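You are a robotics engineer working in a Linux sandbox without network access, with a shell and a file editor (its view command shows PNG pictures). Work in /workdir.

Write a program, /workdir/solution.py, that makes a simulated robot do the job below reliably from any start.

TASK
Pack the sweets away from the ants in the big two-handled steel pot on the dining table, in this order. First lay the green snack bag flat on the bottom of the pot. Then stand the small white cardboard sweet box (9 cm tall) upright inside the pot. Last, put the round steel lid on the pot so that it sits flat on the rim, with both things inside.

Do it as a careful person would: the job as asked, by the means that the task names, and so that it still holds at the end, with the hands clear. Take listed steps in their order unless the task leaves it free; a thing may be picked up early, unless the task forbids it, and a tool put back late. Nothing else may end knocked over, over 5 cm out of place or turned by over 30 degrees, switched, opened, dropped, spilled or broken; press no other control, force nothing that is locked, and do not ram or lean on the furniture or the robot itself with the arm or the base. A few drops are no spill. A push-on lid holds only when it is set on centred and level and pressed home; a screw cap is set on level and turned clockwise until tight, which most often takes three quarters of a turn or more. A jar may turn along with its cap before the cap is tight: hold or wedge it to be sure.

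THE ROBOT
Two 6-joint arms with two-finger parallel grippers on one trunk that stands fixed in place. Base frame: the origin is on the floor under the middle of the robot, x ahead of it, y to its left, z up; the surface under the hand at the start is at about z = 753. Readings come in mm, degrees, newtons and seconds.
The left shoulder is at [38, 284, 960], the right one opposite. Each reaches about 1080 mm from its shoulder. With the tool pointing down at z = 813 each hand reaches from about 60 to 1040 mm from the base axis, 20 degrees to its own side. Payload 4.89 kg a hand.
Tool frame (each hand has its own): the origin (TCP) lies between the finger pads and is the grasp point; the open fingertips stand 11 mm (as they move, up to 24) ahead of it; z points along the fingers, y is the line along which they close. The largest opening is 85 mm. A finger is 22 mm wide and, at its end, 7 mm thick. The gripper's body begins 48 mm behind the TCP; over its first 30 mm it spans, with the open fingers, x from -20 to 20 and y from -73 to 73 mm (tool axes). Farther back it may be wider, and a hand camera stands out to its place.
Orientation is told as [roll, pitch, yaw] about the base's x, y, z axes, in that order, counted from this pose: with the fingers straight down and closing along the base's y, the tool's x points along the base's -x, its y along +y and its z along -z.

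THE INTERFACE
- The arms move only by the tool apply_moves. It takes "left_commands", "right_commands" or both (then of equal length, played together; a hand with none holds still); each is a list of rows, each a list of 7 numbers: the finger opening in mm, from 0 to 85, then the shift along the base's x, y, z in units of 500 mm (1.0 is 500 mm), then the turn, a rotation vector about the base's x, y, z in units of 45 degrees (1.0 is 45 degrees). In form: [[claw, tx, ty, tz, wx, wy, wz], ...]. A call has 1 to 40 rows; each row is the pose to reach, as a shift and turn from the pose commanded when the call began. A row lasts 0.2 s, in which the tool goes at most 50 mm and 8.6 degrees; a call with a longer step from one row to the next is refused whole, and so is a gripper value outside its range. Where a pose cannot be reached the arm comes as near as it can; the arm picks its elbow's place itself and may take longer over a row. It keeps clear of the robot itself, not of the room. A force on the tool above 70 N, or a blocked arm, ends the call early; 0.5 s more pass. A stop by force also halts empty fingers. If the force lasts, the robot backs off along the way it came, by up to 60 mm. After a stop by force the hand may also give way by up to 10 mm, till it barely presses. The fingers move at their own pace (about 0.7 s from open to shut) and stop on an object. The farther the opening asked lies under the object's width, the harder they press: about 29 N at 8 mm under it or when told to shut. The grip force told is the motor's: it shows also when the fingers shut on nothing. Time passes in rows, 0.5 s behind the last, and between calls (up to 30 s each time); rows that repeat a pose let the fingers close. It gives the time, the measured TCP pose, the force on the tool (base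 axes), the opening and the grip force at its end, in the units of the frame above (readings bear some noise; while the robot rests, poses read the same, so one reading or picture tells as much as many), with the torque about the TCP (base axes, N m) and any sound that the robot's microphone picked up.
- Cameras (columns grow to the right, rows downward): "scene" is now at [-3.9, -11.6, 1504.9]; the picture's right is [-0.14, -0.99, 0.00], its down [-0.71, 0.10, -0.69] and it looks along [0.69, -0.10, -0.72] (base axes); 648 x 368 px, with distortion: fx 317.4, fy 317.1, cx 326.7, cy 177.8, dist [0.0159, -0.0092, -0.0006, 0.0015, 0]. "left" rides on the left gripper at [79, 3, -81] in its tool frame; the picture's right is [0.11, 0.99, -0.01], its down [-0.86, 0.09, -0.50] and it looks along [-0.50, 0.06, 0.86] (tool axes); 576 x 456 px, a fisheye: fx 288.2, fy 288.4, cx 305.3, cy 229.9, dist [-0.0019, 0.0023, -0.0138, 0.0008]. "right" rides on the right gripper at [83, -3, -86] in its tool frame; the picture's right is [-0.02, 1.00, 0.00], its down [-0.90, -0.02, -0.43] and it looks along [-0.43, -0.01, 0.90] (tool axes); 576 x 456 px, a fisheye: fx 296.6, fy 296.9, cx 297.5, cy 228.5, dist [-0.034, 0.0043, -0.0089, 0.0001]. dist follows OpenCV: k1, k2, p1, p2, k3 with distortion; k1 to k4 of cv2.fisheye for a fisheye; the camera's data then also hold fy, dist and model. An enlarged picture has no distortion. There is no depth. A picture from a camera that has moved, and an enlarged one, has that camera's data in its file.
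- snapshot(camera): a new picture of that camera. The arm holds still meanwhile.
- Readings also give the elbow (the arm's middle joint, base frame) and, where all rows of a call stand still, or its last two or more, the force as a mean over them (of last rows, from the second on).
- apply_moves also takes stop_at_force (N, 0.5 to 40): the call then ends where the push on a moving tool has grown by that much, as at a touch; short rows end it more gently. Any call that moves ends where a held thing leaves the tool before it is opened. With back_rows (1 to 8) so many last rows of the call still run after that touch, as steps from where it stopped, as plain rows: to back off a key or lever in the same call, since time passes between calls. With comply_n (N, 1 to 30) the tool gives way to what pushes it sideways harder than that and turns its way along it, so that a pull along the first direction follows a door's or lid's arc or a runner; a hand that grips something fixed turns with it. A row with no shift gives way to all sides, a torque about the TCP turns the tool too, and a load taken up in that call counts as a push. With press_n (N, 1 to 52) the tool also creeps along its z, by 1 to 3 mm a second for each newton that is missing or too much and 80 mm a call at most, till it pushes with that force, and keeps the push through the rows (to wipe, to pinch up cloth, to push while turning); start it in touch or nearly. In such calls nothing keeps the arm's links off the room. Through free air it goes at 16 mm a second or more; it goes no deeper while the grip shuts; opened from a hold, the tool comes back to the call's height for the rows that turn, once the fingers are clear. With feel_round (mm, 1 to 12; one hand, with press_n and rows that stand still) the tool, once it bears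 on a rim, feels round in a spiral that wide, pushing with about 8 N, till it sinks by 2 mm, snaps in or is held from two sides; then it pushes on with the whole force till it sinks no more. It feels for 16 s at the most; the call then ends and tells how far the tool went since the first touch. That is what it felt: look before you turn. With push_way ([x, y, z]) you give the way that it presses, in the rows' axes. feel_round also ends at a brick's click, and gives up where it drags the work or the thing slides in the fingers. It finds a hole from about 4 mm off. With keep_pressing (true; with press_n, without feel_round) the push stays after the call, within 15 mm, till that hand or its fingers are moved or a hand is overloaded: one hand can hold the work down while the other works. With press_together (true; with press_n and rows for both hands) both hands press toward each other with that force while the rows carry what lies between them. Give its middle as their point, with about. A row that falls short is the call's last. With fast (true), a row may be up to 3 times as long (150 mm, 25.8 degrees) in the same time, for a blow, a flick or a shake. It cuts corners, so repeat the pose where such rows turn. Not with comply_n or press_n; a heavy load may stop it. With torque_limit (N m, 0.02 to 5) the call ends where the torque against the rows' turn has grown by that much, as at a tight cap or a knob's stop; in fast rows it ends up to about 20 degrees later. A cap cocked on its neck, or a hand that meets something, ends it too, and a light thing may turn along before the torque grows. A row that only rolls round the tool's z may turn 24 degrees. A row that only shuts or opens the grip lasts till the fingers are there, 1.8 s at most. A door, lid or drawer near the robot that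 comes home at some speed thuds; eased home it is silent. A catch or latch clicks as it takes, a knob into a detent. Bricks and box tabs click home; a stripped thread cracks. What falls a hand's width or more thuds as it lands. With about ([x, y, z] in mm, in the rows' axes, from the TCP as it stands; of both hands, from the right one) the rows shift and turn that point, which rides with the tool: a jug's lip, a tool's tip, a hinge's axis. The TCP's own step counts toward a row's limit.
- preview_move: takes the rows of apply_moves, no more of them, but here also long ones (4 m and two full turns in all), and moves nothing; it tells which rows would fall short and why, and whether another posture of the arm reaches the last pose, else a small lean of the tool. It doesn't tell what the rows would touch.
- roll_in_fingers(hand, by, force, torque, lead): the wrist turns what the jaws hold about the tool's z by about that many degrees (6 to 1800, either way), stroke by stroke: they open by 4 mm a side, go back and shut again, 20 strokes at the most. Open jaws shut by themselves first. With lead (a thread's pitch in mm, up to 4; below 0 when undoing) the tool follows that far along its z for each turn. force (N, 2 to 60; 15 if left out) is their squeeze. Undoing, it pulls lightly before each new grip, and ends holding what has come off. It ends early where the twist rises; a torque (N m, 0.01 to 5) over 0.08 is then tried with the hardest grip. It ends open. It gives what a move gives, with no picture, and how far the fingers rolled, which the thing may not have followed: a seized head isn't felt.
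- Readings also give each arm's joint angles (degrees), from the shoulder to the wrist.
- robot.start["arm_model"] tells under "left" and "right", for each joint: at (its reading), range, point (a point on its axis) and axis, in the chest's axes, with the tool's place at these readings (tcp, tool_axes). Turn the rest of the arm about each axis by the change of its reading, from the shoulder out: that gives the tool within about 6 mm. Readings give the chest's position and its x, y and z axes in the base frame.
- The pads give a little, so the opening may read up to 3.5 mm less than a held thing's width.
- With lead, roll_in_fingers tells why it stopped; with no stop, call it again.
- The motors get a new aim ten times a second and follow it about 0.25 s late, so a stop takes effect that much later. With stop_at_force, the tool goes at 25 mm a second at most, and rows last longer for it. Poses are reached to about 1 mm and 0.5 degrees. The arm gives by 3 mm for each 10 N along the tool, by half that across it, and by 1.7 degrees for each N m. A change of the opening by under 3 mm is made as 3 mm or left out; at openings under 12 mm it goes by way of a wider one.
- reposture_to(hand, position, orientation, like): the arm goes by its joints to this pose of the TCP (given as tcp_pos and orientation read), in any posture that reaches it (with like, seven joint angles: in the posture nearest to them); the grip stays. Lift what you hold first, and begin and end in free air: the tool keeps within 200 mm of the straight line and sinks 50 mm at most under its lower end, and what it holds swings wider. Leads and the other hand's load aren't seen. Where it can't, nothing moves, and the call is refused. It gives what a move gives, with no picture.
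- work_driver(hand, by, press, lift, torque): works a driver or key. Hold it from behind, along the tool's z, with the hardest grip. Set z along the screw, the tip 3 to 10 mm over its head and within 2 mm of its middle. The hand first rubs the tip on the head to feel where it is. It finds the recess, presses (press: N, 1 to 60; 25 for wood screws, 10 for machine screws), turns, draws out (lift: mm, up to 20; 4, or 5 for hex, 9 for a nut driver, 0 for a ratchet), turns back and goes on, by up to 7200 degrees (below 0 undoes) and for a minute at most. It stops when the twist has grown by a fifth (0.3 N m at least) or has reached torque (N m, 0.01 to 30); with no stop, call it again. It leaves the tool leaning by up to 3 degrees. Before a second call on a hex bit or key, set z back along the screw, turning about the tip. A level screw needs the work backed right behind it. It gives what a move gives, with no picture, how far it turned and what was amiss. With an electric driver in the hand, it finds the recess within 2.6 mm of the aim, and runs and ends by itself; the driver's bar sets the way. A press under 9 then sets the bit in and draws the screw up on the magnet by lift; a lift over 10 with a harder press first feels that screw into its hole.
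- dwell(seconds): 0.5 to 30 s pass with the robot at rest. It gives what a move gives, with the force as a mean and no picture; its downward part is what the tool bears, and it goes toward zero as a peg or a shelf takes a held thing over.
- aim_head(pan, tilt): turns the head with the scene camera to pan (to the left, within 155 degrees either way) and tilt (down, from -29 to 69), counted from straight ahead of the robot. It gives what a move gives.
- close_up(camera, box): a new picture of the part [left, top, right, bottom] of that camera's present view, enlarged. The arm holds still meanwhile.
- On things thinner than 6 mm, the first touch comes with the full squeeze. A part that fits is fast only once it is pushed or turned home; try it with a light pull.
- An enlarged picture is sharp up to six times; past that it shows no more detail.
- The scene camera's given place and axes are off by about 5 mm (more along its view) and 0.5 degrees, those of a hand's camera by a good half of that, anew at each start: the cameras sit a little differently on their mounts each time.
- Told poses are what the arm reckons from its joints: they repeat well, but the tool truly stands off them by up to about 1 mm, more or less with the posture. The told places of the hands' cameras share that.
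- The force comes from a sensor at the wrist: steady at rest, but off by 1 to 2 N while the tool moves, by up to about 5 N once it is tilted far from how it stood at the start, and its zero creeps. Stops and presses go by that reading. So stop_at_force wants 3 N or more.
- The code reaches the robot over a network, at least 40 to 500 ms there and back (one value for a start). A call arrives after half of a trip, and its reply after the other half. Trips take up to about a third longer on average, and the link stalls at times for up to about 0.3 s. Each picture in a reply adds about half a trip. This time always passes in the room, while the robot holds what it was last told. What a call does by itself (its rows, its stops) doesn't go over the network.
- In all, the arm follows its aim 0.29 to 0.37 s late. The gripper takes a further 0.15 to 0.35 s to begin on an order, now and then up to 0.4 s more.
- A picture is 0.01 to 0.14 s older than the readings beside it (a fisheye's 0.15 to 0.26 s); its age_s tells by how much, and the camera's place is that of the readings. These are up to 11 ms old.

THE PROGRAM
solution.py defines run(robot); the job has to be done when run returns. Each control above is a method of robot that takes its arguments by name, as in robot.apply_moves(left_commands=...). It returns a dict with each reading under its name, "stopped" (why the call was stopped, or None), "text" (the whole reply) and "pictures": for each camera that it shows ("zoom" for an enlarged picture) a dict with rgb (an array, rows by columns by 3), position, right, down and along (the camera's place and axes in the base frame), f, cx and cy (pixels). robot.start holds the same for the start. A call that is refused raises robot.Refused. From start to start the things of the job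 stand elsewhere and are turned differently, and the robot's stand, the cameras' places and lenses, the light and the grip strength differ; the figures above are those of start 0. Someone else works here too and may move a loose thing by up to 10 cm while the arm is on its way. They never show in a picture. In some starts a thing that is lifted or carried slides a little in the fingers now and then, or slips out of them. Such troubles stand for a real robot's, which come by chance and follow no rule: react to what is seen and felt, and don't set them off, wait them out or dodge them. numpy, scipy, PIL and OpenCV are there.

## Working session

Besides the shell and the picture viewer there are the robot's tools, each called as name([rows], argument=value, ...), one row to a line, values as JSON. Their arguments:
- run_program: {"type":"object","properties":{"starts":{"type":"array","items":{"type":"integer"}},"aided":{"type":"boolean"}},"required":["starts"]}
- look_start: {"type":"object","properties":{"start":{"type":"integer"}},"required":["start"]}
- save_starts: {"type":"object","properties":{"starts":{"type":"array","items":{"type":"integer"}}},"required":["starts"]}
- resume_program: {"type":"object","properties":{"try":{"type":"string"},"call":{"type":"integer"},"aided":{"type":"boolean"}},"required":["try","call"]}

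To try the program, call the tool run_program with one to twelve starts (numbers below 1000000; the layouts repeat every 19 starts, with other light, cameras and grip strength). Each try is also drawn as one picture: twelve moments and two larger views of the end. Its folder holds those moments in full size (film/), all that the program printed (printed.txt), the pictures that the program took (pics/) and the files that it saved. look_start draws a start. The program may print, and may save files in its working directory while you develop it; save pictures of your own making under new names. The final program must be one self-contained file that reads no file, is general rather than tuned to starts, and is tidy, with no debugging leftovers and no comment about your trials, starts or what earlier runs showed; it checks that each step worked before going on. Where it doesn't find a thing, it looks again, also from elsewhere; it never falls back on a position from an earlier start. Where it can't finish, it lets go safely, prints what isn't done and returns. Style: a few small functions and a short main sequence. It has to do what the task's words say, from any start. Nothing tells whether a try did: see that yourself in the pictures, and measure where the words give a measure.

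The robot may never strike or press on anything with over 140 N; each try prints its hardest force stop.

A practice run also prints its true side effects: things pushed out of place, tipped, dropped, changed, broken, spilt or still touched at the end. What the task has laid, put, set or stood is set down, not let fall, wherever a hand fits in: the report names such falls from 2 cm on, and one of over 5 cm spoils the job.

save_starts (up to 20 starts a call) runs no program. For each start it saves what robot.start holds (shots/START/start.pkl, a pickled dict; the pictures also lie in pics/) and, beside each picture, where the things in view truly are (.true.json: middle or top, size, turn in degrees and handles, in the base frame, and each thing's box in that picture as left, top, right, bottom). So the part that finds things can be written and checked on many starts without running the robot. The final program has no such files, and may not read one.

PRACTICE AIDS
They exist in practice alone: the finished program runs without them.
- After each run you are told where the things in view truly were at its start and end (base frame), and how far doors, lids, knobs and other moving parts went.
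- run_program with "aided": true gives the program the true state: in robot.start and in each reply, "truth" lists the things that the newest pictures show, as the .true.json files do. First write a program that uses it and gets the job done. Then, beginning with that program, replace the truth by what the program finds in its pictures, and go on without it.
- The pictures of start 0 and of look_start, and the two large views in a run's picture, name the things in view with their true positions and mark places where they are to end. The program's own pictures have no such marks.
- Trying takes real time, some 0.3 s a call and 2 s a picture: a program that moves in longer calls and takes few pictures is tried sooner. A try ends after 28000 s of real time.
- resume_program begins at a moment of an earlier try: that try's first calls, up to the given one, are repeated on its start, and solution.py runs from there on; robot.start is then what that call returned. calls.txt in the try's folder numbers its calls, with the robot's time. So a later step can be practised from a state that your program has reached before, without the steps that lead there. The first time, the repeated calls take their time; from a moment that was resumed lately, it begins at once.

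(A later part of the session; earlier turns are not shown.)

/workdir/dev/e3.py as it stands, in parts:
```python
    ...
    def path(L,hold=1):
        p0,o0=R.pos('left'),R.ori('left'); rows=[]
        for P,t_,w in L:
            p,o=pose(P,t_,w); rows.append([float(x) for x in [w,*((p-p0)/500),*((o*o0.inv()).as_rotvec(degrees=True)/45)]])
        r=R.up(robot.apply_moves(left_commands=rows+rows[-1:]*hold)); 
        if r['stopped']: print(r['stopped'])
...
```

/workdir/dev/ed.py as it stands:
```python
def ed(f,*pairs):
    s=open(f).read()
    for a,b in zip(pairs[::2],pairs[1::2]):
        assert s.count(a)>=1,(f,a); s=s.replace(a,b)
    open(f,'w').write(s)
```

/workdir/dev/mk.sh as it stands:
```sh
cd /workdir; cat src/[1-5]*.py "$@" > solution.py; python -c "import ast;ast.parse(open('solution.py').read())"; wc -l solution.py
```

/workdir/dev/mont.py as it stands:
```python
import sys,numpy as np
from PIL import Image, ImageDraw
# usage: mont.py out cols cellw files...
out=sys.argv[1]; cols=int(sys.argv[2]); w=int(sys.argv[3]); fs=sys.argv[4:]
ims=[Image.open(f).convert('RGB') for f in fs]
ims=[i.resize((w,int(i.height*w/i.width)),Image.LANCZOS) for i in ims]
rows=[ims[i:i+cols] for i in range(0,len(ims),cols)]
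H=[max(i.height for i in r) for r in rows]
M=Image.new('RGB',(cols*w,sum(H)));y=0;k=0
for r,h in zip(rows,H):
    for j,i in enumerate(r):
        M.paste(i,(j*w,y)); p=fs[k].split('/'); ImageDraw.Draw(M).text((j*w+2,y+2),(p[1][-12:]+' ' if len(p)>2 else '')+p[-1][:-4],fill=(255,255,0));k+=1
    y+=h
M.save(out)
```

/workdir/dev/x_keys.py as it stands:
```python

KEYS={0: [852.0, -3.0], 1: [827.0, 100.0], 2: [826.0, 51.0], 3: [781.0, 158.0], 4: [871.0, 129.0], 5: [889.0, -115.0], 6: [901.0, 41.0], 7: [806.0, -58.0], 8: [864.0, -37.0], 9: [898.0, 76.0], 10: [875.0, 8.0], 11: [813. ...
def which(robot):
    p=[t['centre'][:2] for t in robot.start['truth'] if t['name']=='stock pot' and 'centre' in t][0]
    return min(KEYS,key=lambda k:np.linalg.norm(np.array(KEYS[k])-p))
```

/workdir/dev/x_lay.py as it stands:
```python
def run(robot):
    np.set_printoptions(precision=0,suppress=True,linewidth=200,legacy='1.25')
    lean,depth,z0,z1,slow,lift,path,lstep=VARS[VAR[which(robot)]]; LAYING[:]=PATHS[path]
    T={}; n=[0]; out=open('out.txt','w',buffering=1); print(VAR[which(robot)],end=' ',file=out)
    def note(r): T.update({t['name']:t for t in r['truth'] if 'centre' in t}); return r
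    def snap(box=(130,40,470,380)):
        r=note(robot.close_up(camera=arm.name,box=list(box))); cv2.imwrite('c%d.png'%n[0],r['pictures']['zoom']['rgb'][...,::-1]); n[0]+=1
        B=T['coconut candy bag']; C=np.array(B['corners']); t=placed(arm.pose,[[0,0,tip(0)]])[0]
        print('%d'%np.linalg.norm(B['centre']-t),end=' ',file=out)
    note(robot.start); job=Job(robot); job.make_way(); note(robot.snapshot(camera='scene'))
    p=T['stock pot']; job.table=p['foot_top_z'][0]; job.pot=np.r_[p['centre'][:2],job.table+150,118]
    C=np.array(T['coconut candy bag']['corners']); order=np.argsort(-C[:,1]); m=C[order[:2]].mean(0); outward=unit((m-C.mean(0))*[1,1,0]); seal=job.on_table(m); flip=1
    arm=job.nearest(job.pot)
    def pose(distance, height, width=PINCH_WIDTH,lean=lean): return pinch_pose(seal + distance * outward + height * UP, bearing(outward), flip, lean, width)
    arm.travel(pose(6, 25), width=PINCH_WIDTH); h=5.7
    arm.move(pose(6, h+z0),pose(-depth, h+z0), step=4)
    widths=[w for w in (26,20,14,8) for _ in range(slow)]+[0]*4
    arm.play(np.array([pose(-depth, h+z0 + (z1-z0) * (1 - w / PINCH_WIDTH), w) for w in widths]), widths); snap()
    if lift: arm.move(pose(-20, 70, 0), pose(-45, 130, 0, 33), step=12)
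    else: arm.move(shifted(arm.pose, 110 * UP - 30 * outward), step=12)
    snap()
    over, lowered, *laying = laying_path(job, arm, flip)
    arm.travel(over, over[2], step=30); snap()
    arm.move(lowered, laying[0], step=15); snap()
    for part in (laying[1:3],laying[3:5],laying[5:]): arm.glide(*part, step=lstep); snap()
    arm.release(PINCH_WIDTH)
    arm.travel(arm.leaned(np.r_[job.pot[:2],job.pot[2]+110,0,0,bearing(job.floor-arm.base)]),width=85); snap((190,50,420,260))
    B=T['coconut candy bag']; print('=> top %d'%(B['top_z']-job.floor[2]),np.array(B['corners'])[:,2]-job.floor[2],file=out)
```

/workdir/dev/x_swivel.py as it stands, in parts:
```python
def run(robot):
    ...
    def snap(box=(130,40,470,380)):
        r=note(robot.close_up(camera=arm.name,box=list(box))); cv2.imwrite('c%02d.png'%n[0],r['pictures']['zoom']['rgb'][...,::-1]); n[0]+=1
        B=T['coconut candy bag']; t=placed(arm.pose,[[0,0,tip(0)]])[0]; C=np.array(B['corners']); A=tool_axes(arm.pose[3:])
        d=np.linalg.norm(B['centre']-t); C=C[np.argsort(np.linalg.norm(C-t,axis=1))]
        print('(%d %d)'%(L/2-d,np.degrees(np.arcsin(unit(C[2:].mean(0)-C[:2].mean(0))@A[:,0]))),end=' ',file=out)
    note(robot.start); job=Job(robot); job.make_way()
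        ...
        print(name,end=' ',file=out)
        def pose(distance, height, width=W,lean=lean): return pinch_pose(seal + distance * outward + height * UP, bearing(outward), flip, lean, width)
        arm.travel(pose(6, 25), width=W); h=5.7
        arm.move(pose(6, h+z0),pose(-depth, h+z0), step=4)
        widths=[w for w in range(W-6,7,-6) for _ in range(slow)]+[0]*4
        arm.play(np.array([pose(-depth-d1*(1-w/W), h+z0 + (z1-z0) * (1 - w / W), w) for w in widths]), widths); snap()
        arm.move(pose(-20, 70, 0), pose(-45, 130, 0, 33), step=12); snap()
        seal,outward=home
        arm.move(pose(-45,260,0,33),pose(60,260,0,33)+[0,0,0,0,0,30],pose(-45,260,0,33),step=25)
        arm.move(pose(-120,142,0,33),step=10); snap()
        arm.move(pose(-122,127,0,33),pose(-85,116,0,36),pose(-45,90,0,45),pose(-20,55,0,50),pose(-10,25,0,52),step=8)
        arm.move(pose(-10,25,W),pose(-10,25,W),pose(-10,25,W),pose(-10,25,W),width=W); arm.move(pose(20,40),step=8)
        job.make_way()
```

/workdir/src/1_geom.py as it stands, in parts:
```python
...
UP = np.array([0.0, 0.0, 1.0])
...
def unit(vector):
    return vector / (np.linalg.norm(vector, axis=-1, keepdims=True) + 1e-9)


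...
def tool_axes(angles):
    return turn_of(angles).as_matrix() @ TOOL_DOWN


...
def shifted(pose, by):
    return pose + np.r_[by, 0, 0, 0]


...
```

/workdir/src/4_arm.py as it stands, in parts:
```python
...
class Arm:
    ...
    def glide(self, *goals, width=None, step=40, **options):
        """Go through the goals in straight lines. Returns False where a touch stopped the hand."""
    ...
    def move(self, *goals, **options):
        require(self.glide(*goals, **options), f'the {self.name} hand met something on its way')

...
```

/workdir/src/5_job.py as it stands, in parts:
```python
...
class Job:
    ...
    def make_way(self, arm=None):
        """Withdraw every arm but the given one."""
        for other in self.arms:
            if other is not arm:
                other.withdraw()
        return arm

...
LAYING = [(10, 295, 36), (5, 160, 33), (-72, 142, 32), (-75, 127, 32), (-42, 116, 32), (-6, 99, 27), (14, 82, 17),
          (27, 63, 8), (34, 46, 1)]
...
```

```bash
cd /workdir && cat dev/x_soft.py | cut -c1-220; for r in 015 017 018 019; do echo == $r; grep -h -m1 "^VAR" runs/${r}*/solution.py | head -1 | cut -c1-200; cat runs/${r}*/out.txt | cut -c1-200 | head -24; done
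```

```text
def run(robot):
    np.set_printoptions(precision=0,suppress=True,linewidth=200,legacy='1.25')
    lean,depth,z0,z1,slow=(55,18,0,10,2)
    T={}; n=[0]; out=open('out.txt','w',buffering=1)
    def note(r): T.update({t['name']:t for t in r['truth'] if 'centre' in t}); return r
    def snap(box=(190,170,420,380)):
        r=note(robot.close_up(camera=arm.name,box=list(box))); cv2.imwrite('c%02d.png'%n[0],r['pictures']['zoom']['rgb'][...,::-1]); n[0]+=1
    note(robot.start); job=Job(robot); job.make_way(); note(robot.snapshot(camera='scene'))
    p=T['stock pot']; job.table=p['foot_top_z'][0]; job.pot=np.r_[p['centre'][:2],job.table+150,118]
    arm=job.nearest(job.pot); flip=1
    def pose(distance, height, width=PINCH_WIDTH): return pinch_pose(seal + distance * outward + height * UP, bearing(outward), flip, lean, width)
    def tell(s):
        snap(); B=T['coconut candy bag']; f=lambda p:(np.array(p)-arm.pose[:3])@tool_axes(arm.pose[3:])-[0,0,24]
        C=f(B['corners']); C=C[np.argsort(np.linalg.norm(C,axis=1))][:2]
        print(s,round(arm.reply['t']),'mid',f(B['centre']),*C[np.argsort(C[:,0])],'w%s'%int(10*arm.read('width')),'f%d'%arm.read('finger_force'),file=out)
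    for shut in (3,2,1.2,0.6):
        C=np.array(T['coconut candy bag']['corners']); order=np.argsort(-C[:,1]); m=C[order[:2]].mean(0); outward=unit((m-C.mean(0))*[1,1,0]); seal=job.on_table(m)
        if shut==3: arm.travel(pose(6, 25), width=PINCH_WIDTH)
        h=5.7
        arm.move(pose(6,25),pose(6, h+z0),pose(-depth, h+z0), step=4,width=PINCH_WIDTH)
        widths=[w for w in (26,20,14,8) for _ in range(slow)]+[shut]*4
        arm.play(np.array([pose(-depth, h+z0 + (z1-z0) * (1 - w / PINCH_WIDTH), w) for w in widths]), widths); tell('PINCH %d'%(10*shut))
        p0=arm.pose; arc=[shifted(p0,120*np.sin(a)*UP-120*(1-np.cos(a))*outward) for a in np.radians([0,25,50,75])]
        try:
            arm.move(*arc[1:], shifted(arc[-1],40*UP), step=12); tell('up')
            arm.reply=robot.dwell(seconds=8); tell('dwell')
            arm.move(*arc[::-1],step=6); arm.release(PINCH_WIDTH)
        except Trouble as t: print(t,file=out)
        snap()
== 015
VARS=[(45, 8, 0, 7, 1, NEW),(45, 8, 4, 12, 3, NEW),(55, 8, 2, 10, 3, NEW),(55, 11, 1, 10, 3, NEW)]
VAR 3 force [1.0, 0.4, 1.5] w 0.5 hang [-9. 26. 49.] short 1 top 32.0 off 24 [15. 21. 10. 25.]
VAR 1 force [-0.1, -0.5, 1.5] w 0.3 hang [-12.  25.  46.] short 6 top 35.0 off 13 [30. 17. 14. 11.]
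VAR 2 force [0.6, 2.2, -0.3] w 0.0 hang [-8. -5. 55.] short 5 top 32.0 off 17 [32. 16.  4. 26.]
VAR 3 force [-1.6, 1.1, 1.5] w 0.3 hang [ 5.  5. 55.] short 2 top 34.0 off 13 [24. 16. 14. 26.]
VAR 1 force [1.9, -0.4, 1.0] w 0.3 hang [-24.  27.  43.] short 3 top 35.0 off 22 [10. 24. 20.  1.]
VAR 2 force [-1.6, -0.5, 0.2] w 0.4 hang [ 4. 27. 49.] short 4 top 28.0 off 18 [21. 20. 17. 17.]
VAR 1 force [2.2, 3.1, 1.7] w 0.0 hang [-5. 21. 53.] short 3 top 37.0 off 17 [19. 14. 12. 10.]
== 017
VAR=(55,14,0,10,2)
tip [  5. 155.] lean 38 mid [-16. -26. 118.] far [  1.  54. 144.] [-65. -17.  47.] dist 73 near [ 37. 177.] [-29. 106.]
tip [-70. 146.] lean 30 mid [-67. -26. 105.] far [-76.  55. 134.] [-76.  55. 134.] dist 56 near [-52.  99.] [-60.  94.]
tip [-69. 130.] lean 30 mid [-66. -26.  89.] far [-75.  54. 118.] [-75.  54. 118.] dist 56 near [-50.  82.] [-60.  78.]
tip [-40. 120.] lean 35 mid [-48. -28.  81.] far [-10. -31. 148.] [-45.  54. 108.] dist 19 near [-42.  74.] [-61.  68.]
tip [-12. 103.] lean 30 mid [-33. -29.  68.] far [-20.  54.  92.] [-85. -23.   1.] dist 72 near [ 20. 127.] [-35.  63.]
tip [10. 81.] lean 20 mid [-18. -29.  53.] far [-0. 53. 69.] [-81. -24.   1.] dist 70 near [ 43. 103.] [-26.  55.]
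tip [24. 60.] lean 8 mid [ -6. -18.  41.] far [54. 37. 48.] [-71.  14.   2.] dist 54 near [56. 81.] [-49.  38.]
tip [31. 46.] lean 1 mid [  1. -14.  31.] far [71. 20. 41.] [-59.  31.   3.] dist 43 near [61. 66.] [-48.  25.]
tip [ 31. 101.] lean 1 mid [  0. -10.  23.] far [66. 33. 40.] [-69.  30.  30.] dist 80 near [66. 39.] [-37.  14.]
top 53.0
tip [  5. 155.] lean 38 mid [ -2.  -1. 100.] far [-15. -55.  33.] [-14.  53.  34.] dist 123 near [  7. 168.] [  8. 168.]
tip [-70. 146.] lean 30 mid [-74.  -1.  91.] far [-82. -55.  23.] [-82.  54.  24.] dist 123 near [-70. 159.] [-69. 159.]
tip [-68. 130.] lean 30 mid [-72.  -4.  75.] far [-79. -62.   9.] [-82.  48.   5.] dist 124 near [-67. 145.] [-69. 141.]
tip [-40. 120.] lean 35 mid [-52.  -1.  66.] far [-70. -56.   2.] [-73.  53.   2.] dist 122 near [-37. 133.] [-38. 133.]
tip [-12. 103.] lean 30 mid [-41.   2.  57.] far [-82. -51.   2.] [-77.  58.   2.] dist 122 near [-10. 116.] [ -7. 118.]
tip [10. 81.] lean 20 mid [-30.   2.  45.] far [-84. -52.   2.] [-82.  58.   2.] dist 122 near [15. 93.] [15. 95.]
tip [24. 60.] lean 8 mid [-22.   2.  32.] far [-82. -52.   2.] [-80.  57.   2.] dist 120 near [32. 71.] [32. 72.]
tip [31. 47.] lean 1 mid [-16.  -4.  25.] far [-73. -63.   2.] [-83.  46.   3.] dist 117 near [48. 55.] [36. 59.]
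tip [ 31. 101.] lean 1 mid [-19.  -4.  16.] far [-77. -69.  15.] [-94.  39.  15.] dist 145 near [55. 26.] [38. 25.]
top 34.0
tip [  5. 155.] lean 38 mid [ -6.  -1. 102.] far [-24. -57.  38.] [-26.  53.  37.] dist 121 near [ 13. 169.] [  5. 157.]
tip [-70. 145.] lean 30 mid [-73.  -4.  92.] far [-78. -63.  28.] [-83.  46.  22.] dist 121 near [-63. 163.] [-72. 146.]
tip [-69. 130.] lean 30 mid [-72.  -6.  77.] far [-79. -66.  14.] [-85.  43.   6.] dist 122 near [-60. 149.] [-72. 129.]
tip [-40. 121.] lean 35 mid [-50.  -5.  68.] far [-64. -65.   6.] [-74.  43.   1.] dist 121 near [-29. 137.] [-44. 120.]
== 018
VAR=(55,14,0,10,2)
under 15 mid [ -1. -21.  39.] [-54.  15. -18.] [ 55.  15. -17.] w324 f0
pinch 19 mid [ -2. -31.  46.] [-56.   3. -13.] [ 53.   3. -12.] w0 f42
55 22 mid [-3.  0. 55.] [-56.   1. -14.] [ 53.   2. -12.] w0 f42
110 24 mid [ 0. 27. 49.] [-56.  -0. -12.] [ 52.  -9. -12.] w0 f42
up 27 mid [-10.  29.  46.] [-51.   0. -24.] [54. -9. -0.] w0 f43
dwell 37 mid [-9. 35. 42.] [-50.   1. -25.] [ 54. -10.   1.] w0 f43
over 44 mid [-4. 22. 49.] [-52.   5. -20.] [ 55. -10.  -7.] w0 f44
low 48 mid [-2. 18. 50.] [-52.   5. -19.] [ 54. -10.  -9.] w0 f43
under 14 mid [ -0. -21.  38.] [-52.  16. -19.] [ 57.  14. -17.] w316 f0
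pinch 17 mid [  1. -31.  47.] [-53.   6. -11.] [ 55.   1. -12.] w3 f29
55 19 mid [ 0.  1. 55.] [-52.   8. -12.] [ 55.  -0. -14.] w3 f29
110 22 mid [-2. 26. 49.] [-52.   8. -13.] [ 55.  -2. -11.] w0 f29
up 24 mid [-2. 31. 46.] [-52.   8. -14.] [ 54.  -1. -10.] w0 f30
dwell 33 mid [-8. 34. 45.] [-51.   5. -18.] [56. -0. -3.] w0 f29
over 39 mid [-6. 29. 48.] [-52.   7. -14.] [55. -2. -4.] w3 f30
low 42 mid [-6. 30. 47.] [-52.   6. -14.] [53. -3. -5.] w3 f29
under 14 mid [ -0. -22.  39.] [-54.  15. -19.] [ 56.  13. -17.] w314 f0
pinch 17 mid [  1. -30.  44.] [-52.   3. -15.] [ 57.   1. -13.] w7 f17
55 19 mid [ 3.  1. 53.] [-52.  -3. -13.] [ 57.  -3. -15.] w7 f17
110 21 mid [15. 20. 43.] [-51.   9. -12.] [ 45. -26. -22.] w7 f17
up 23 mid [18. 21. 40.] [-51.  10. -12.] [-45.  20.   9.] w7 f17
dwell 32 mid [-8. 28. 31.] [ 54.  15. -14.] [ 54.  11. -26.] w11 f18
over 35 mid [-2. 27. 36.] [55. -5. -6.] [ 55.  -7. -17.] w7 f17
low 38 mid [-6. 28. 35.] [55.  1. -2.] [ 56.  -2. -14.] w11 f18
== 019
PINCH 30 19 mid [ -2. -30.  47.] [-56.   2. -12.] [ 53.   2. -13.] w20 f0
the load slipped out of the fingers
PINCH 20 29 mid [ -1. -31.  44.] [-51.   6. -16.] [ 57.   2. -13.] w20 f0
the load slipped out of the fingers
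PINCH 12 44 mid [  3. -29.  41.] [-48.  12. -15.] [ 58.   6. -14.] w4 f43
up 49 mid [-5. 30. 38.] [-43.   4. -16.] [ 58.  13. -15.] w4 f43
dwell 58 mid [-3. 31. 38.] [-42.   3. -14.] [ 57.  14. -18.] w4 f44
PINCH 6 81 mid [  3. -28.  38.] [-53.   5. -16.] [ 52.  11. -21.] w4 f43
up 86 mid [-2. 31. 34.] [-54.  -9. -18.] [ 48.  12. -20.] w4 f43
dwell 96 mid [-13.  30.  36.] [-48. -19. -23.] [ 50.  14. -11.] w4 f43
PINCH 30 18 mid [  1. -31.  48.] [-52.   2. -12.] [ 57.   2. -11.] w27 f0
up 23 mid [  2. 143.  72.] [-55. 102. 124.] [ 55. 100. 127.] w27 f0
dwell 32 mid [  2. 142.  72.] [-55. 102. 124.] [ 55. 100. 127.] w27 f0
PINCH 20 53 mid [  8. -28.  41.] [-55.   0. -11.] [ 51.  14. -21.] w17 f0
up 58 mid [ 0. 25. 43.] [-47. -24. -10.] [ 53.   8. -25.] w17 f0
dwell 66 mid [ 2. 25. 43.] [-47. -24.  -9.] [ 52.   7. -26.] w17 f0
PINCH 12 87 mid [  1. -27.  39.] [-55.   3. -19.] [ 51.  13. -17.] w17 f0
up 92 mid [-4. 30. 40.] [-48. -22. -10.] [ 54.   6. -20.] w17 f0
dwell 101 mid [-1. 32. 40.] [-48. -21.  -7.] [ 53.   5. -22.] w17 f0
PINCH 6 121 mid [ -0. -28.  40.] [-55.   9. -16.] [ 50.  11. -17.] w7 f21
up 126 mid [-3. 23. 43.] [-56.  -6. -16.] [ 51.  -4. -18.] w7 f21
dwell 135 mid [-5. 27. 40.] [-57.  -7. -15.] [ 50.  -7. -16.] w7 f21
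PINCH 30 18 mid [  0. -31.  48.] [-52.   2. -14.] [ 57.   1. -11.] w33 f0
the load slipped out of the fingers
```

```bash
cd /workdir && python dev/mont.py dev/v.png 3 600 runs/023_start38/c7.png runs/023_start39/c7.png runs/023_start42/c7.png runs/024_start49/c02.png runs/024_start39/c02.png runs/024_start46/c02.png
```

```text
(no output)
```

View /workdir/dev/v.png

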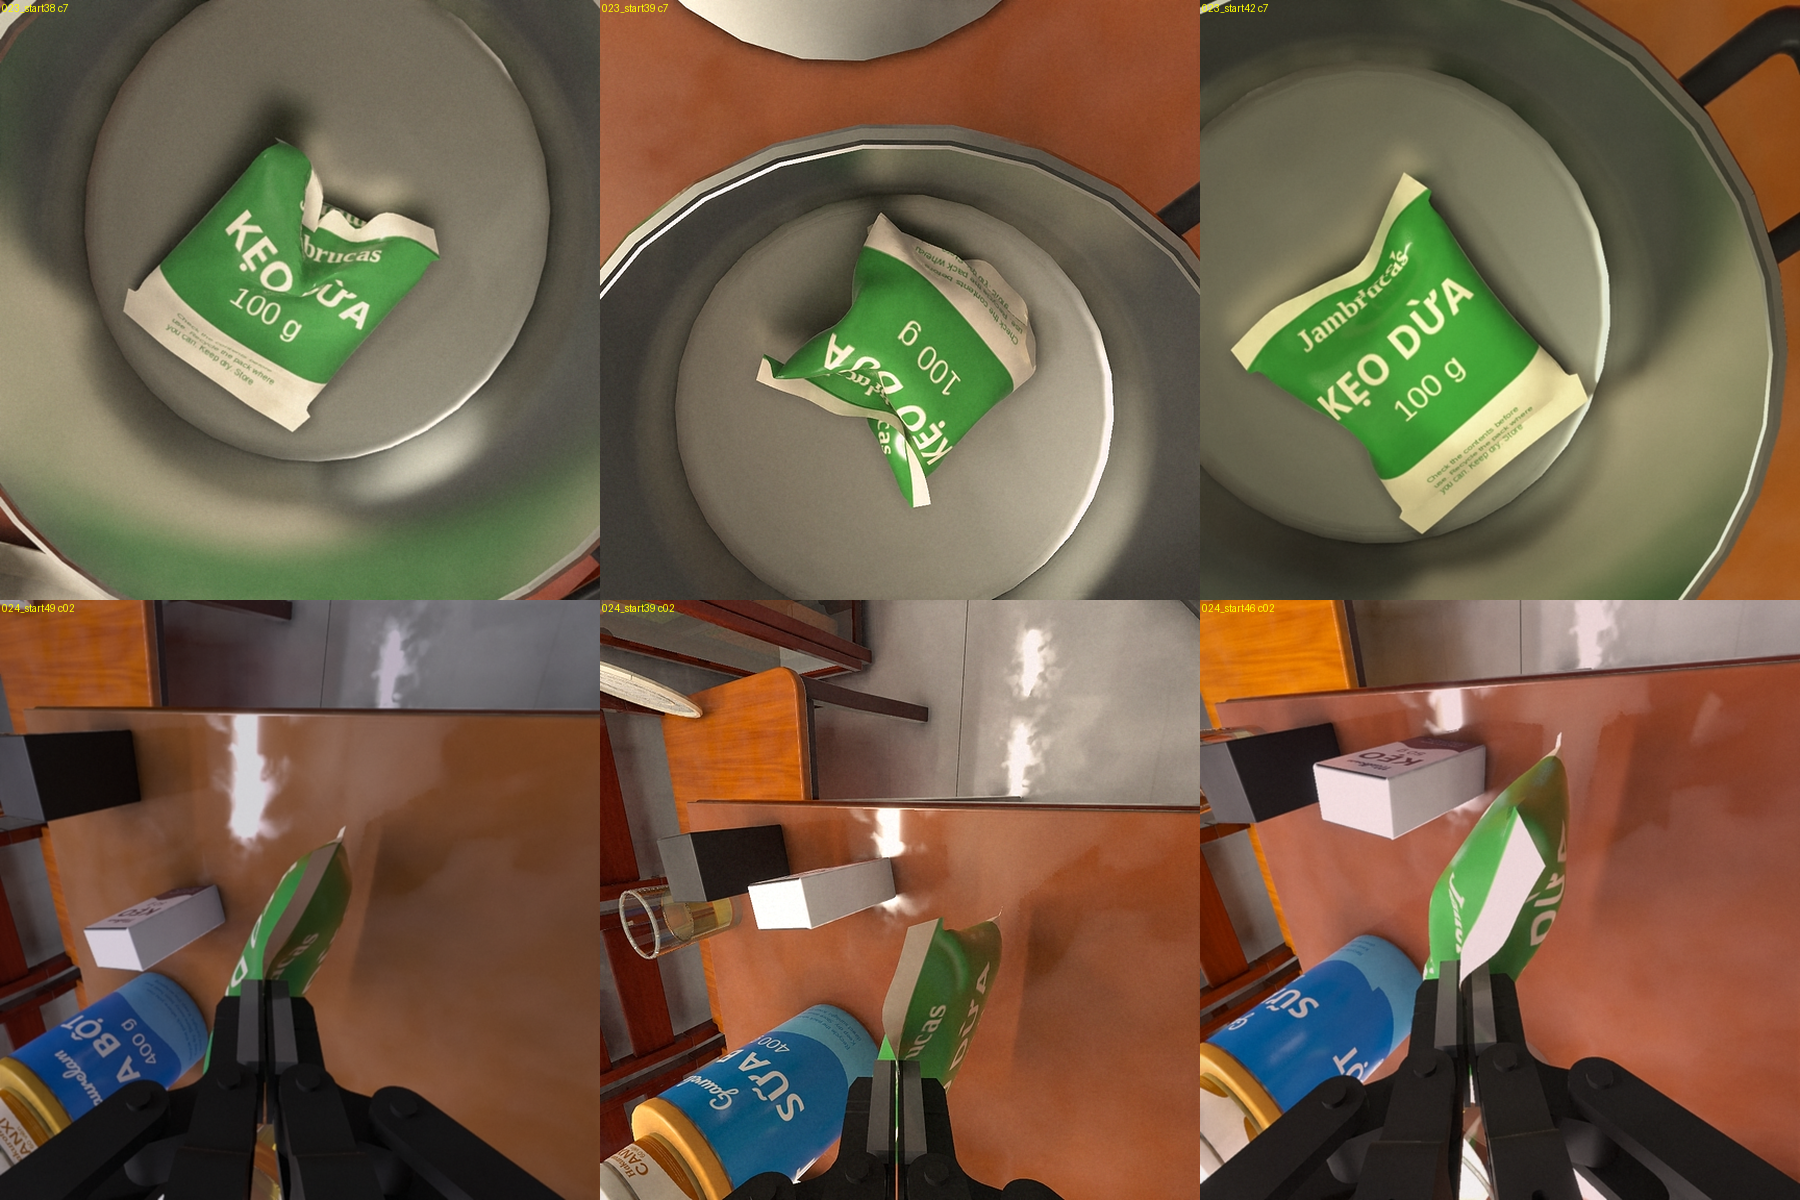

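```bash
cd /workdir && python - <<'E'
import sys; sys.path.insert(0,'dev')
from ed import ed
ed('dev/x_swivel.py','''        arm.move(pose(-45,260,0,33),pose(60,260,0,33)+[0,0,0,0,0,30],pose(-45,260,0,33),step=25)
''','''        arm.move(pose(-45,260,0,33),pose(60,260,0,33)+[0,0,0,0,0,30],step=25); snap()
        arm.move(pose(-45,260,0,33),step=25); snap()
        for _ in range(2): arm.reply=robot.dwell(seconds=4); snap()
''',"print('(%d %d)'%(L/2-d,np.degrees(np.arcsin(unit(C[2:].mean(0)-C[:2].mean(0))@A[:,0]))),end=' ',file=out)","print('%d/%d'%(L/2-d,(B['centre']-t)@A[:,0]),end=' ',file=out)",
"        job.make_way()\n","        job.make_way()\n    robot.aim_head(pan=150,tilt=-20)\n")
E
cat > dev/x_var.py <<'E'

N=5
VARS=dict(s7=(52,13,0,0.8,10,2,32,7),s12=(52,13,0,0.8,10,2,32,12))
E
sh dev/mk.sh dev/x_keys.py dev/x_var.py dev/x_swivel.py
```

```text
961 solution.py
```

run_program(starts=[39,46,49,50,53,48,42,45], aided=true)

```text
start 39: the program ran to its end; ended at 102 s after 46 calls; force stops 0; side effects: none; picture: runs/025_start39/film.png
truly, at the start (base frame, mm): coconut candy bag middle [521.0, -56.0, 770.0]; sweet box middle [508.0, -229.0, 798.0], turned 106.0 degrees; pot lid middle [558.0, 191.0, 778.0], turned 83.0 degrees; stock pot middle [827.0, 100.0, 831.0], turned 105.0 degrees; vitamin tub middle [672.0, -245.0, 933.0], turned 105.0 degrees; milk powder tin middle [673.0, -250.0, 835.0], turned 105.0 degrees; tea glass middle [760.0, -123.0, 811.0], turned 82.0 degrees; tea box middle [507.0, -334.0, 796.0], turned 103.0 degrees
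truly, at the end (base frame, mm): coconut candy bag middle [521.0, -52.0, 774.0]; sweet box middle [508.0, -229.0, 798.0], turned 106.0 degrees; pot lid middle [558.0, 191.0, 778.0], turned 83.0 degrees; stock pot middle [827.0, 100.0, 831.0], turned 105.0 degrees; tea box middle [507.0, -334.0, 796.0], turned 103.0 degrees; small glass middle [565.0, -402.0, 799.0], turned 53.0 degrees; vitamin tub middle [672.0, -245.0, 933.0], turned 105.0 degrees

start 46: the program ran to its end; ended at 57 s after 25 calls; force stops 0; side effects: none; picture: runs/025_start46/film.png
truly, at the start (base frame, mm): coconut candy bag middle [550.0, -181.0, 757.0]; sweet box middle [522.0, -331.0, 787.0], turned -94.0 degrees; pot lid middle [580.0, 76.0, 764.0], turned 78.0 degrees; stock pot middle [864.0, -37.0, 818.0], turned 110.0 degrees; vitamin tub middle [724.0, -416.0, 926.0], turned 138.0 degrees; tea box middle [527.0, -451.0, 784.0], turned 98.0 degrees; milk powder tin middle [728.0, -419.0, 825.0], turned 138.0 degrees; tea glass middle [768.0, -282.0, 798.0], turned 107.0 degrees; small glass middle [530.0, -525.0, 786.0], turned 80.0 degrees
truly, at the end (base frame, mm): coconut candy bag middle [517.0, -171.0, 758.0]; sweet box middle [522.0, -331.0, 787.0], turned -94.0 degrees; pot lid middle [580.0, 76.0, 764.0], turned 78.0 degrees; stock pot middle [864.0, -37.0, 818.0], turned 110.0 degrees; vitamin tub middle [724.0, -416.0, 926.0], turned 138.0 degrees; tea box middle [527.0, -451.0, 784.0], turned 98.0 degrees; small glass middle [530.0, -525.0, 786.0], turned 80.0 degrees

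start 49: the program ran to its end; ended at 54 s after 25 calls; force stops 0; side effects: none; picture: runs/025_start49/film.png
truly, at the start (base frame, mm): coconut candy bag middle [483.0, -240.0, 770.0]; sweet box middle [519.0, -444.0, 801.0], turned 101.0 degrees; pot lid middle [552.0, 5.0, 777.0], turned 90.0 degrees; stock pot middle [813.0, -151.0, 831.0], turned 94.0 degrees; vitamin tub middle [654.0, -500.0, 932.0], turned 41.0 degrees; milk powder tin middle [650.0, -503.0, 834.0], turned 40.0 degrees; tea box middle [415.0, -511.0, 798.0], turned 87.0 degrees
truly, at the end (base frame, mm): coconut candy bag middle [486.0, -223.0, 781.0]; sweet box middle [519.0, -444.0, 801.0], turned 101.0 degrees; pot lid middle [552.0, 5.0, 777.0], turned 90.0 degrees; stock pot middle [813.0, -151.0, 831.0], turned 94.0 degrees; vitamin tub middle [654.0, -500.0, 932.0], turned 41.0 degrees; tea box middle [415.0, -511.0, 798.0], turned 87.0 degrees; small glass middle [413.0, -577.0, 798.0], turned 72.0 degrees; milk powder tin middle [650.0, -503.0, 834.0], turned 40.0 degrees

start 50: the program ran to its end; ended at 62 s after 25 calls; force stops 0; side effects: none; picture: runs/025_start50/film.png
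truly, at the start (base frame, mm): coconut candy bag middle [502.0, -108.0, 757.0]; sweet box middle [528.0, -318.0, 785.0], turned 65.0 degrees; pot lid middle [526.0, 144.0, 764.0], turned 96.0 degrees; stock pot middle [800.0, 57.0, 818.0], turned 77.0 degrees; vitamin tub middle [658.0, -333.0, 919.0], turned 73.0 degrees; milk powder tin middle [656.0, -338.0, 821.0], turned 72.0 degrees; tea glass middle [773.0, -177.0, 798.0], turned 98.0 degrees; tea box middle [488.0, -388.0, 782.0], turned 98.0 degrees; small glass middle [542.0, -442.0, 785.0], turned 33.0 degrees; omelette plate middle [898.0, -277.0, 757.0], turned 91.0 degrees
truly, at the end (base frame, mm): coconut candy bag middle [465.0, -205.0, 756.0]; sweet box middle [528.0, -318.0, 785.0], turned 65.0 degrees; pot lid middle [526.0, 144.0, 764.0], turned 96.0 degrees; stock pot middle [800.0, 57.0, 818.0], turned 77.0 degrees; vitamin tub middle [658.0, -333.0, 919.0], turned 73.0 degrees; tea box middle [488.0, -388.0, 782.0], turned 98.0 degrees; small glass middle [542.0, -442.0, 785.0], turned 33.0 degrees

start 53: the program ran to its end; ended at 60 s after 25 calls; force stops 0; side effects: none; picture: runs/025_start53/film.png
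truly, at the start (base frame, mm): coconut candy bag middle [554.0, -130.0, 759.0]; sweet box middle [569.0, -303.0, 789.0], turned -141.0 degrees; pot lid middle [592.0, 121.0, 767.0], turned 86.0 degrees; stock pot middle [850.0, 25.0, 820.0], turned 100.0 degrees; vitamin tub middle [710.0, -345.0, 922.0], turned 62.0 degrees; milk powder tin middle [708.0, -350.0, 824.0], turned 62.0 degrees; tea box middle [542.0, -405.0, 787.0], turned 109.0 degrees; small glass middle [574.0, -473.0, 788.0], turned 80.0 degrees; tea glass middle [825.0, -220.0, 800.0], turned 90.0 degrees
truly, at the end (base frame, mm): coconut candy bag middle [566.0, -128.0, 760.0]; sweet box middle [569.0, -303.0, 789.0], turned -141.0 degrees; pot lid middle [592.0, 121.0, 767.0], turned 86.0 degrees; stock pot middle [850.0, 25.0, 820.0], turned 100.0 degrees; vitamin tub middle [710.0, -345.0, 922.0], turned 62.0 degrees; tea box middle [542.0, -405.0, 787.0], turned 109.0 degrees; small glass middle [574.0, -473.0, 788.0], turned 80.0 degrees

start 48: the program ran to its end; ended at 100 s after 46 calls; force stops 0; side effects: none; picture: runs/025_start48/film.png
truly, at the start (base frame, mm): coconut candy bag middle [573.0, -169.0, 755.0]; sweet box middle [686.0, -242.0, 783.0], turned -155.0 degrees; pot lid middle [605.0, 99.0, 763.0], turned 107.0 degrees; stock pot middle [875.0, 8.0, 816.0], turned 103.0 degrees; vitamin tub middle [817.0, -376.0, 916.0], turned 137.0 degrees; tea box middle [569.0, -447.0, 781.0], turned 106.0 degrees; tea glass middle [796.0, -231.0, 796.0], turned 138.0 degrees
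truly, at the end (base frame, mm): coconut candy bag middle [585.0, -177.0, 755.0]; sweet box middle [686.0, -242.0, 783.0], turned -155.0 degrees; pot lid middle [605.0, 99.0, 763.0], turned 107.0 degrees; stock pot middle [875.0, 8.0, 816.0], turned 103.0 degrees; tea box middle [569.0, -447.0, 781.0], turned 106.0 degrees; small glass middle [595.0, -513.0, 784.0], turned 94.0 degrees

start 42: the program ran to its end; ended at 106 s after 46 calls; force stops 0; side effects: none; picture: runs/025_start42/film.png
truly, at the start (base frame, mm): coconut candy bag middle [577.0, -40.0, 757.0]; sweet box middle [564.0, -182.0, 785.0], turned 115.0 degrees; pot lid middle [587.0, 220.0, 765.0], turned 94.0 degrees; stock pot middle [871.0, 129.0, 818.0], turned 104.0 degrees; vitamin tub middle [722.0, -255.0, 918.0], turned 85.0 degrees; milk powder tin middle [722.0, -260.0, 820.0], turned 85.0 degrees; tea box middle [570.0, -316.0, 783.0], turned 104.0 degrees; small glass middle [578.0, -384.0, 786.0], turned 84.0 degrees; tea glass middle [873.0, -109.0, 798.0], turned 108.0 degrees
truly, at the end (base frame, mm): coconut candy bag middle [554.0, -48.0, 761.0]; sweet box middle [564.0, -182.0, 785.0], turned 115.0 degrees; pot lid middle [587.0, 220.0, 765.0], turned 94.0 degrees; stock pot middle [871.0, 129.0, 818.0], turned 104.0 degrees; small glass middle [578.0, -384.0, 786.0], turned 84.0 degrees

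start 45: the program ran to its end; ended at 57 s after 25 calls; force stops 0; side effects: none; picture: runs/025_start45/film.png
truly, at the start (base frame, mm): coconut candy bag middle [484.0, -205.0, 770.0]; sweet box middle [460.0, -342.0, 800.0], turned -74.0 degrees; pot lid middle [531.0, 47.0, 778.0], turned 79.0 degrees; stock pot middle [806.0, -58.0, 831.0], turned 98.0 degrees; vitamin tub middle [594.0, -426.0, 936.0], turned 138.0 degrees; milk powder tin middle [598.0, -429.0, 836.0], turned 138.0 degrees; tea box middle [450.0, -483.0, 798.0], turned 94.0 degrees; tea glass middle [761.0, -313.0, 811.0], turned 125.0 degrees; small glass middle [476.0, -548.0, 799.0], turned 107.0 degrees
truly, at the end (base frame, mm): coconut candy bag middle [499.0, -201.0, 772.0]; sweet box middle [460.0, -342.0, 800.0], turned -74.0 degrees; pot lid middle [531.0, 47.0, 778.0], turned 79.0 degrees; stock pot middle [806.0, -58.0, 831.0], turned 98.0 degrees; vitamin tub middle [594.0, -426.0, 936.0], turned 138.0 degrees; tea box middle [450.0, -483.0, 798.0], turned 94.0 degrees; milk powder tin middle [598.0, -429.0, 836.0], turned 138.0 degrees; small glass middle [476.0, -548.0, 799.0], turned 107.0 degrees
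```

```bash
cd /workdir && tail -n 20 runs/025*/out.txt
```

```text
==> runs/025_start39/out.txt <==
L 135
s12 10/16 10/14 12/10 12/10 12/15 12/12 12/11 => top 28 short 0
s7 11/8 11/12 11/13 11/13 11/11 11/9 12/9 => top 39 short 18

==> runs/025_start42/out.txt <==
L 135
s7 10/3 10/-2 12/-4 11/-4 11/-3 17/-3 13/19 => top 30 short 2
s12 23/18 22/16 21/16 20/16 19/16 20/21 20/21 => top 41 short 6

==> runs/025_start45/out.txt <==
L 135
s12 10/12 11/13 9/3 10/1 11/1 8/-10 8/-11 => top 39 short 17

==> runs/025_start46/out.txt <==
L 135
s7 11/8 13/18 13/9 12/5 14/7 15/7 8/30 => top 33 short 4

==> runs/025_start48/out.txt <==
L 135
s7 11/10 12/5 13/5 12/4 12/1 12/1 12/0 => top 28 short 0
s12 10/14 13/11 9/17 11/6 10/5 11/-5 11/-6 => top 34 short 4

==> runs/025_start49/out.txt <==
L 135
s12 11/15 11/12 11/11 9/11 10/-6 13/3 13/-5 => top 55 short 49

==> runs/025_start50/out.txt <==
L 135
s7 11/7 13/4 13/1 13/1 16/9 15/-5 19/-6 => top 35 short 13

==> runs/025_start53/out.txt <==
L 135
s12 9/6 11/0 11/1 11/4 11/1 11/3 10/0 => top 32 short 2
```

```bash
cd /workdir && python - <<'E'
import sys; sys.path.insert(0,'dev')
from ed import ed
ed('dev/x_lay.py','''        print('%d'%np.linalg.norm(B['centre']-t),end=' ',file=out)''','''        print('%d/%d'%(np.linalg.norm(B['centre']-t),(B['centre']-t)@tool_axes(arm.pose[3:])[:,0]),end=' ',file=out)''',
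''' widths); snap()
    if lift: arm.move(pose(-20, 70, 0), pose(-45, 130, 0, 33), step=12)
    else: arm.move(shifted(arm.pose, 110 * UP - 30 * outward), step=12)
    snap()
''',''' widths); t0=arm.reply['t']
    arm.move(pose(-20, 70, 0), pose(-45, 130, 0, 36), step=18)
''','''    arm.move(lowered, laying[0], step=15); snap()
    for part in (laying[1:3],laying[3:5],laying[5:]): arm.glide(*part, step=lstep); snap()
''','''    arm.move(lowered, step=25); arm.move(*laying, step=lstep); print('t%d'%(arm.reply['t']-t0),end=' ',file=out); snap()
''')
E
cat > dev/x_var.py <<'E'

PATHS=dict(cur=list(LAYING),new=[(10,295,36),(0,165,35),(-65,146,34),(-66,137,34),(-32,126,34),(0,114,30),(20,98,19),(30,72,8),(34,46,1)])
VARS=dict(C=(52,13,0.8,10,2,1,'new',12))
VAR={k:'C' for k in range(19)}
E
sh dev/mk.sh dev/x_keys.py dev/x_var.py dev/x_lay.py
```

```text
951 solution.py
```

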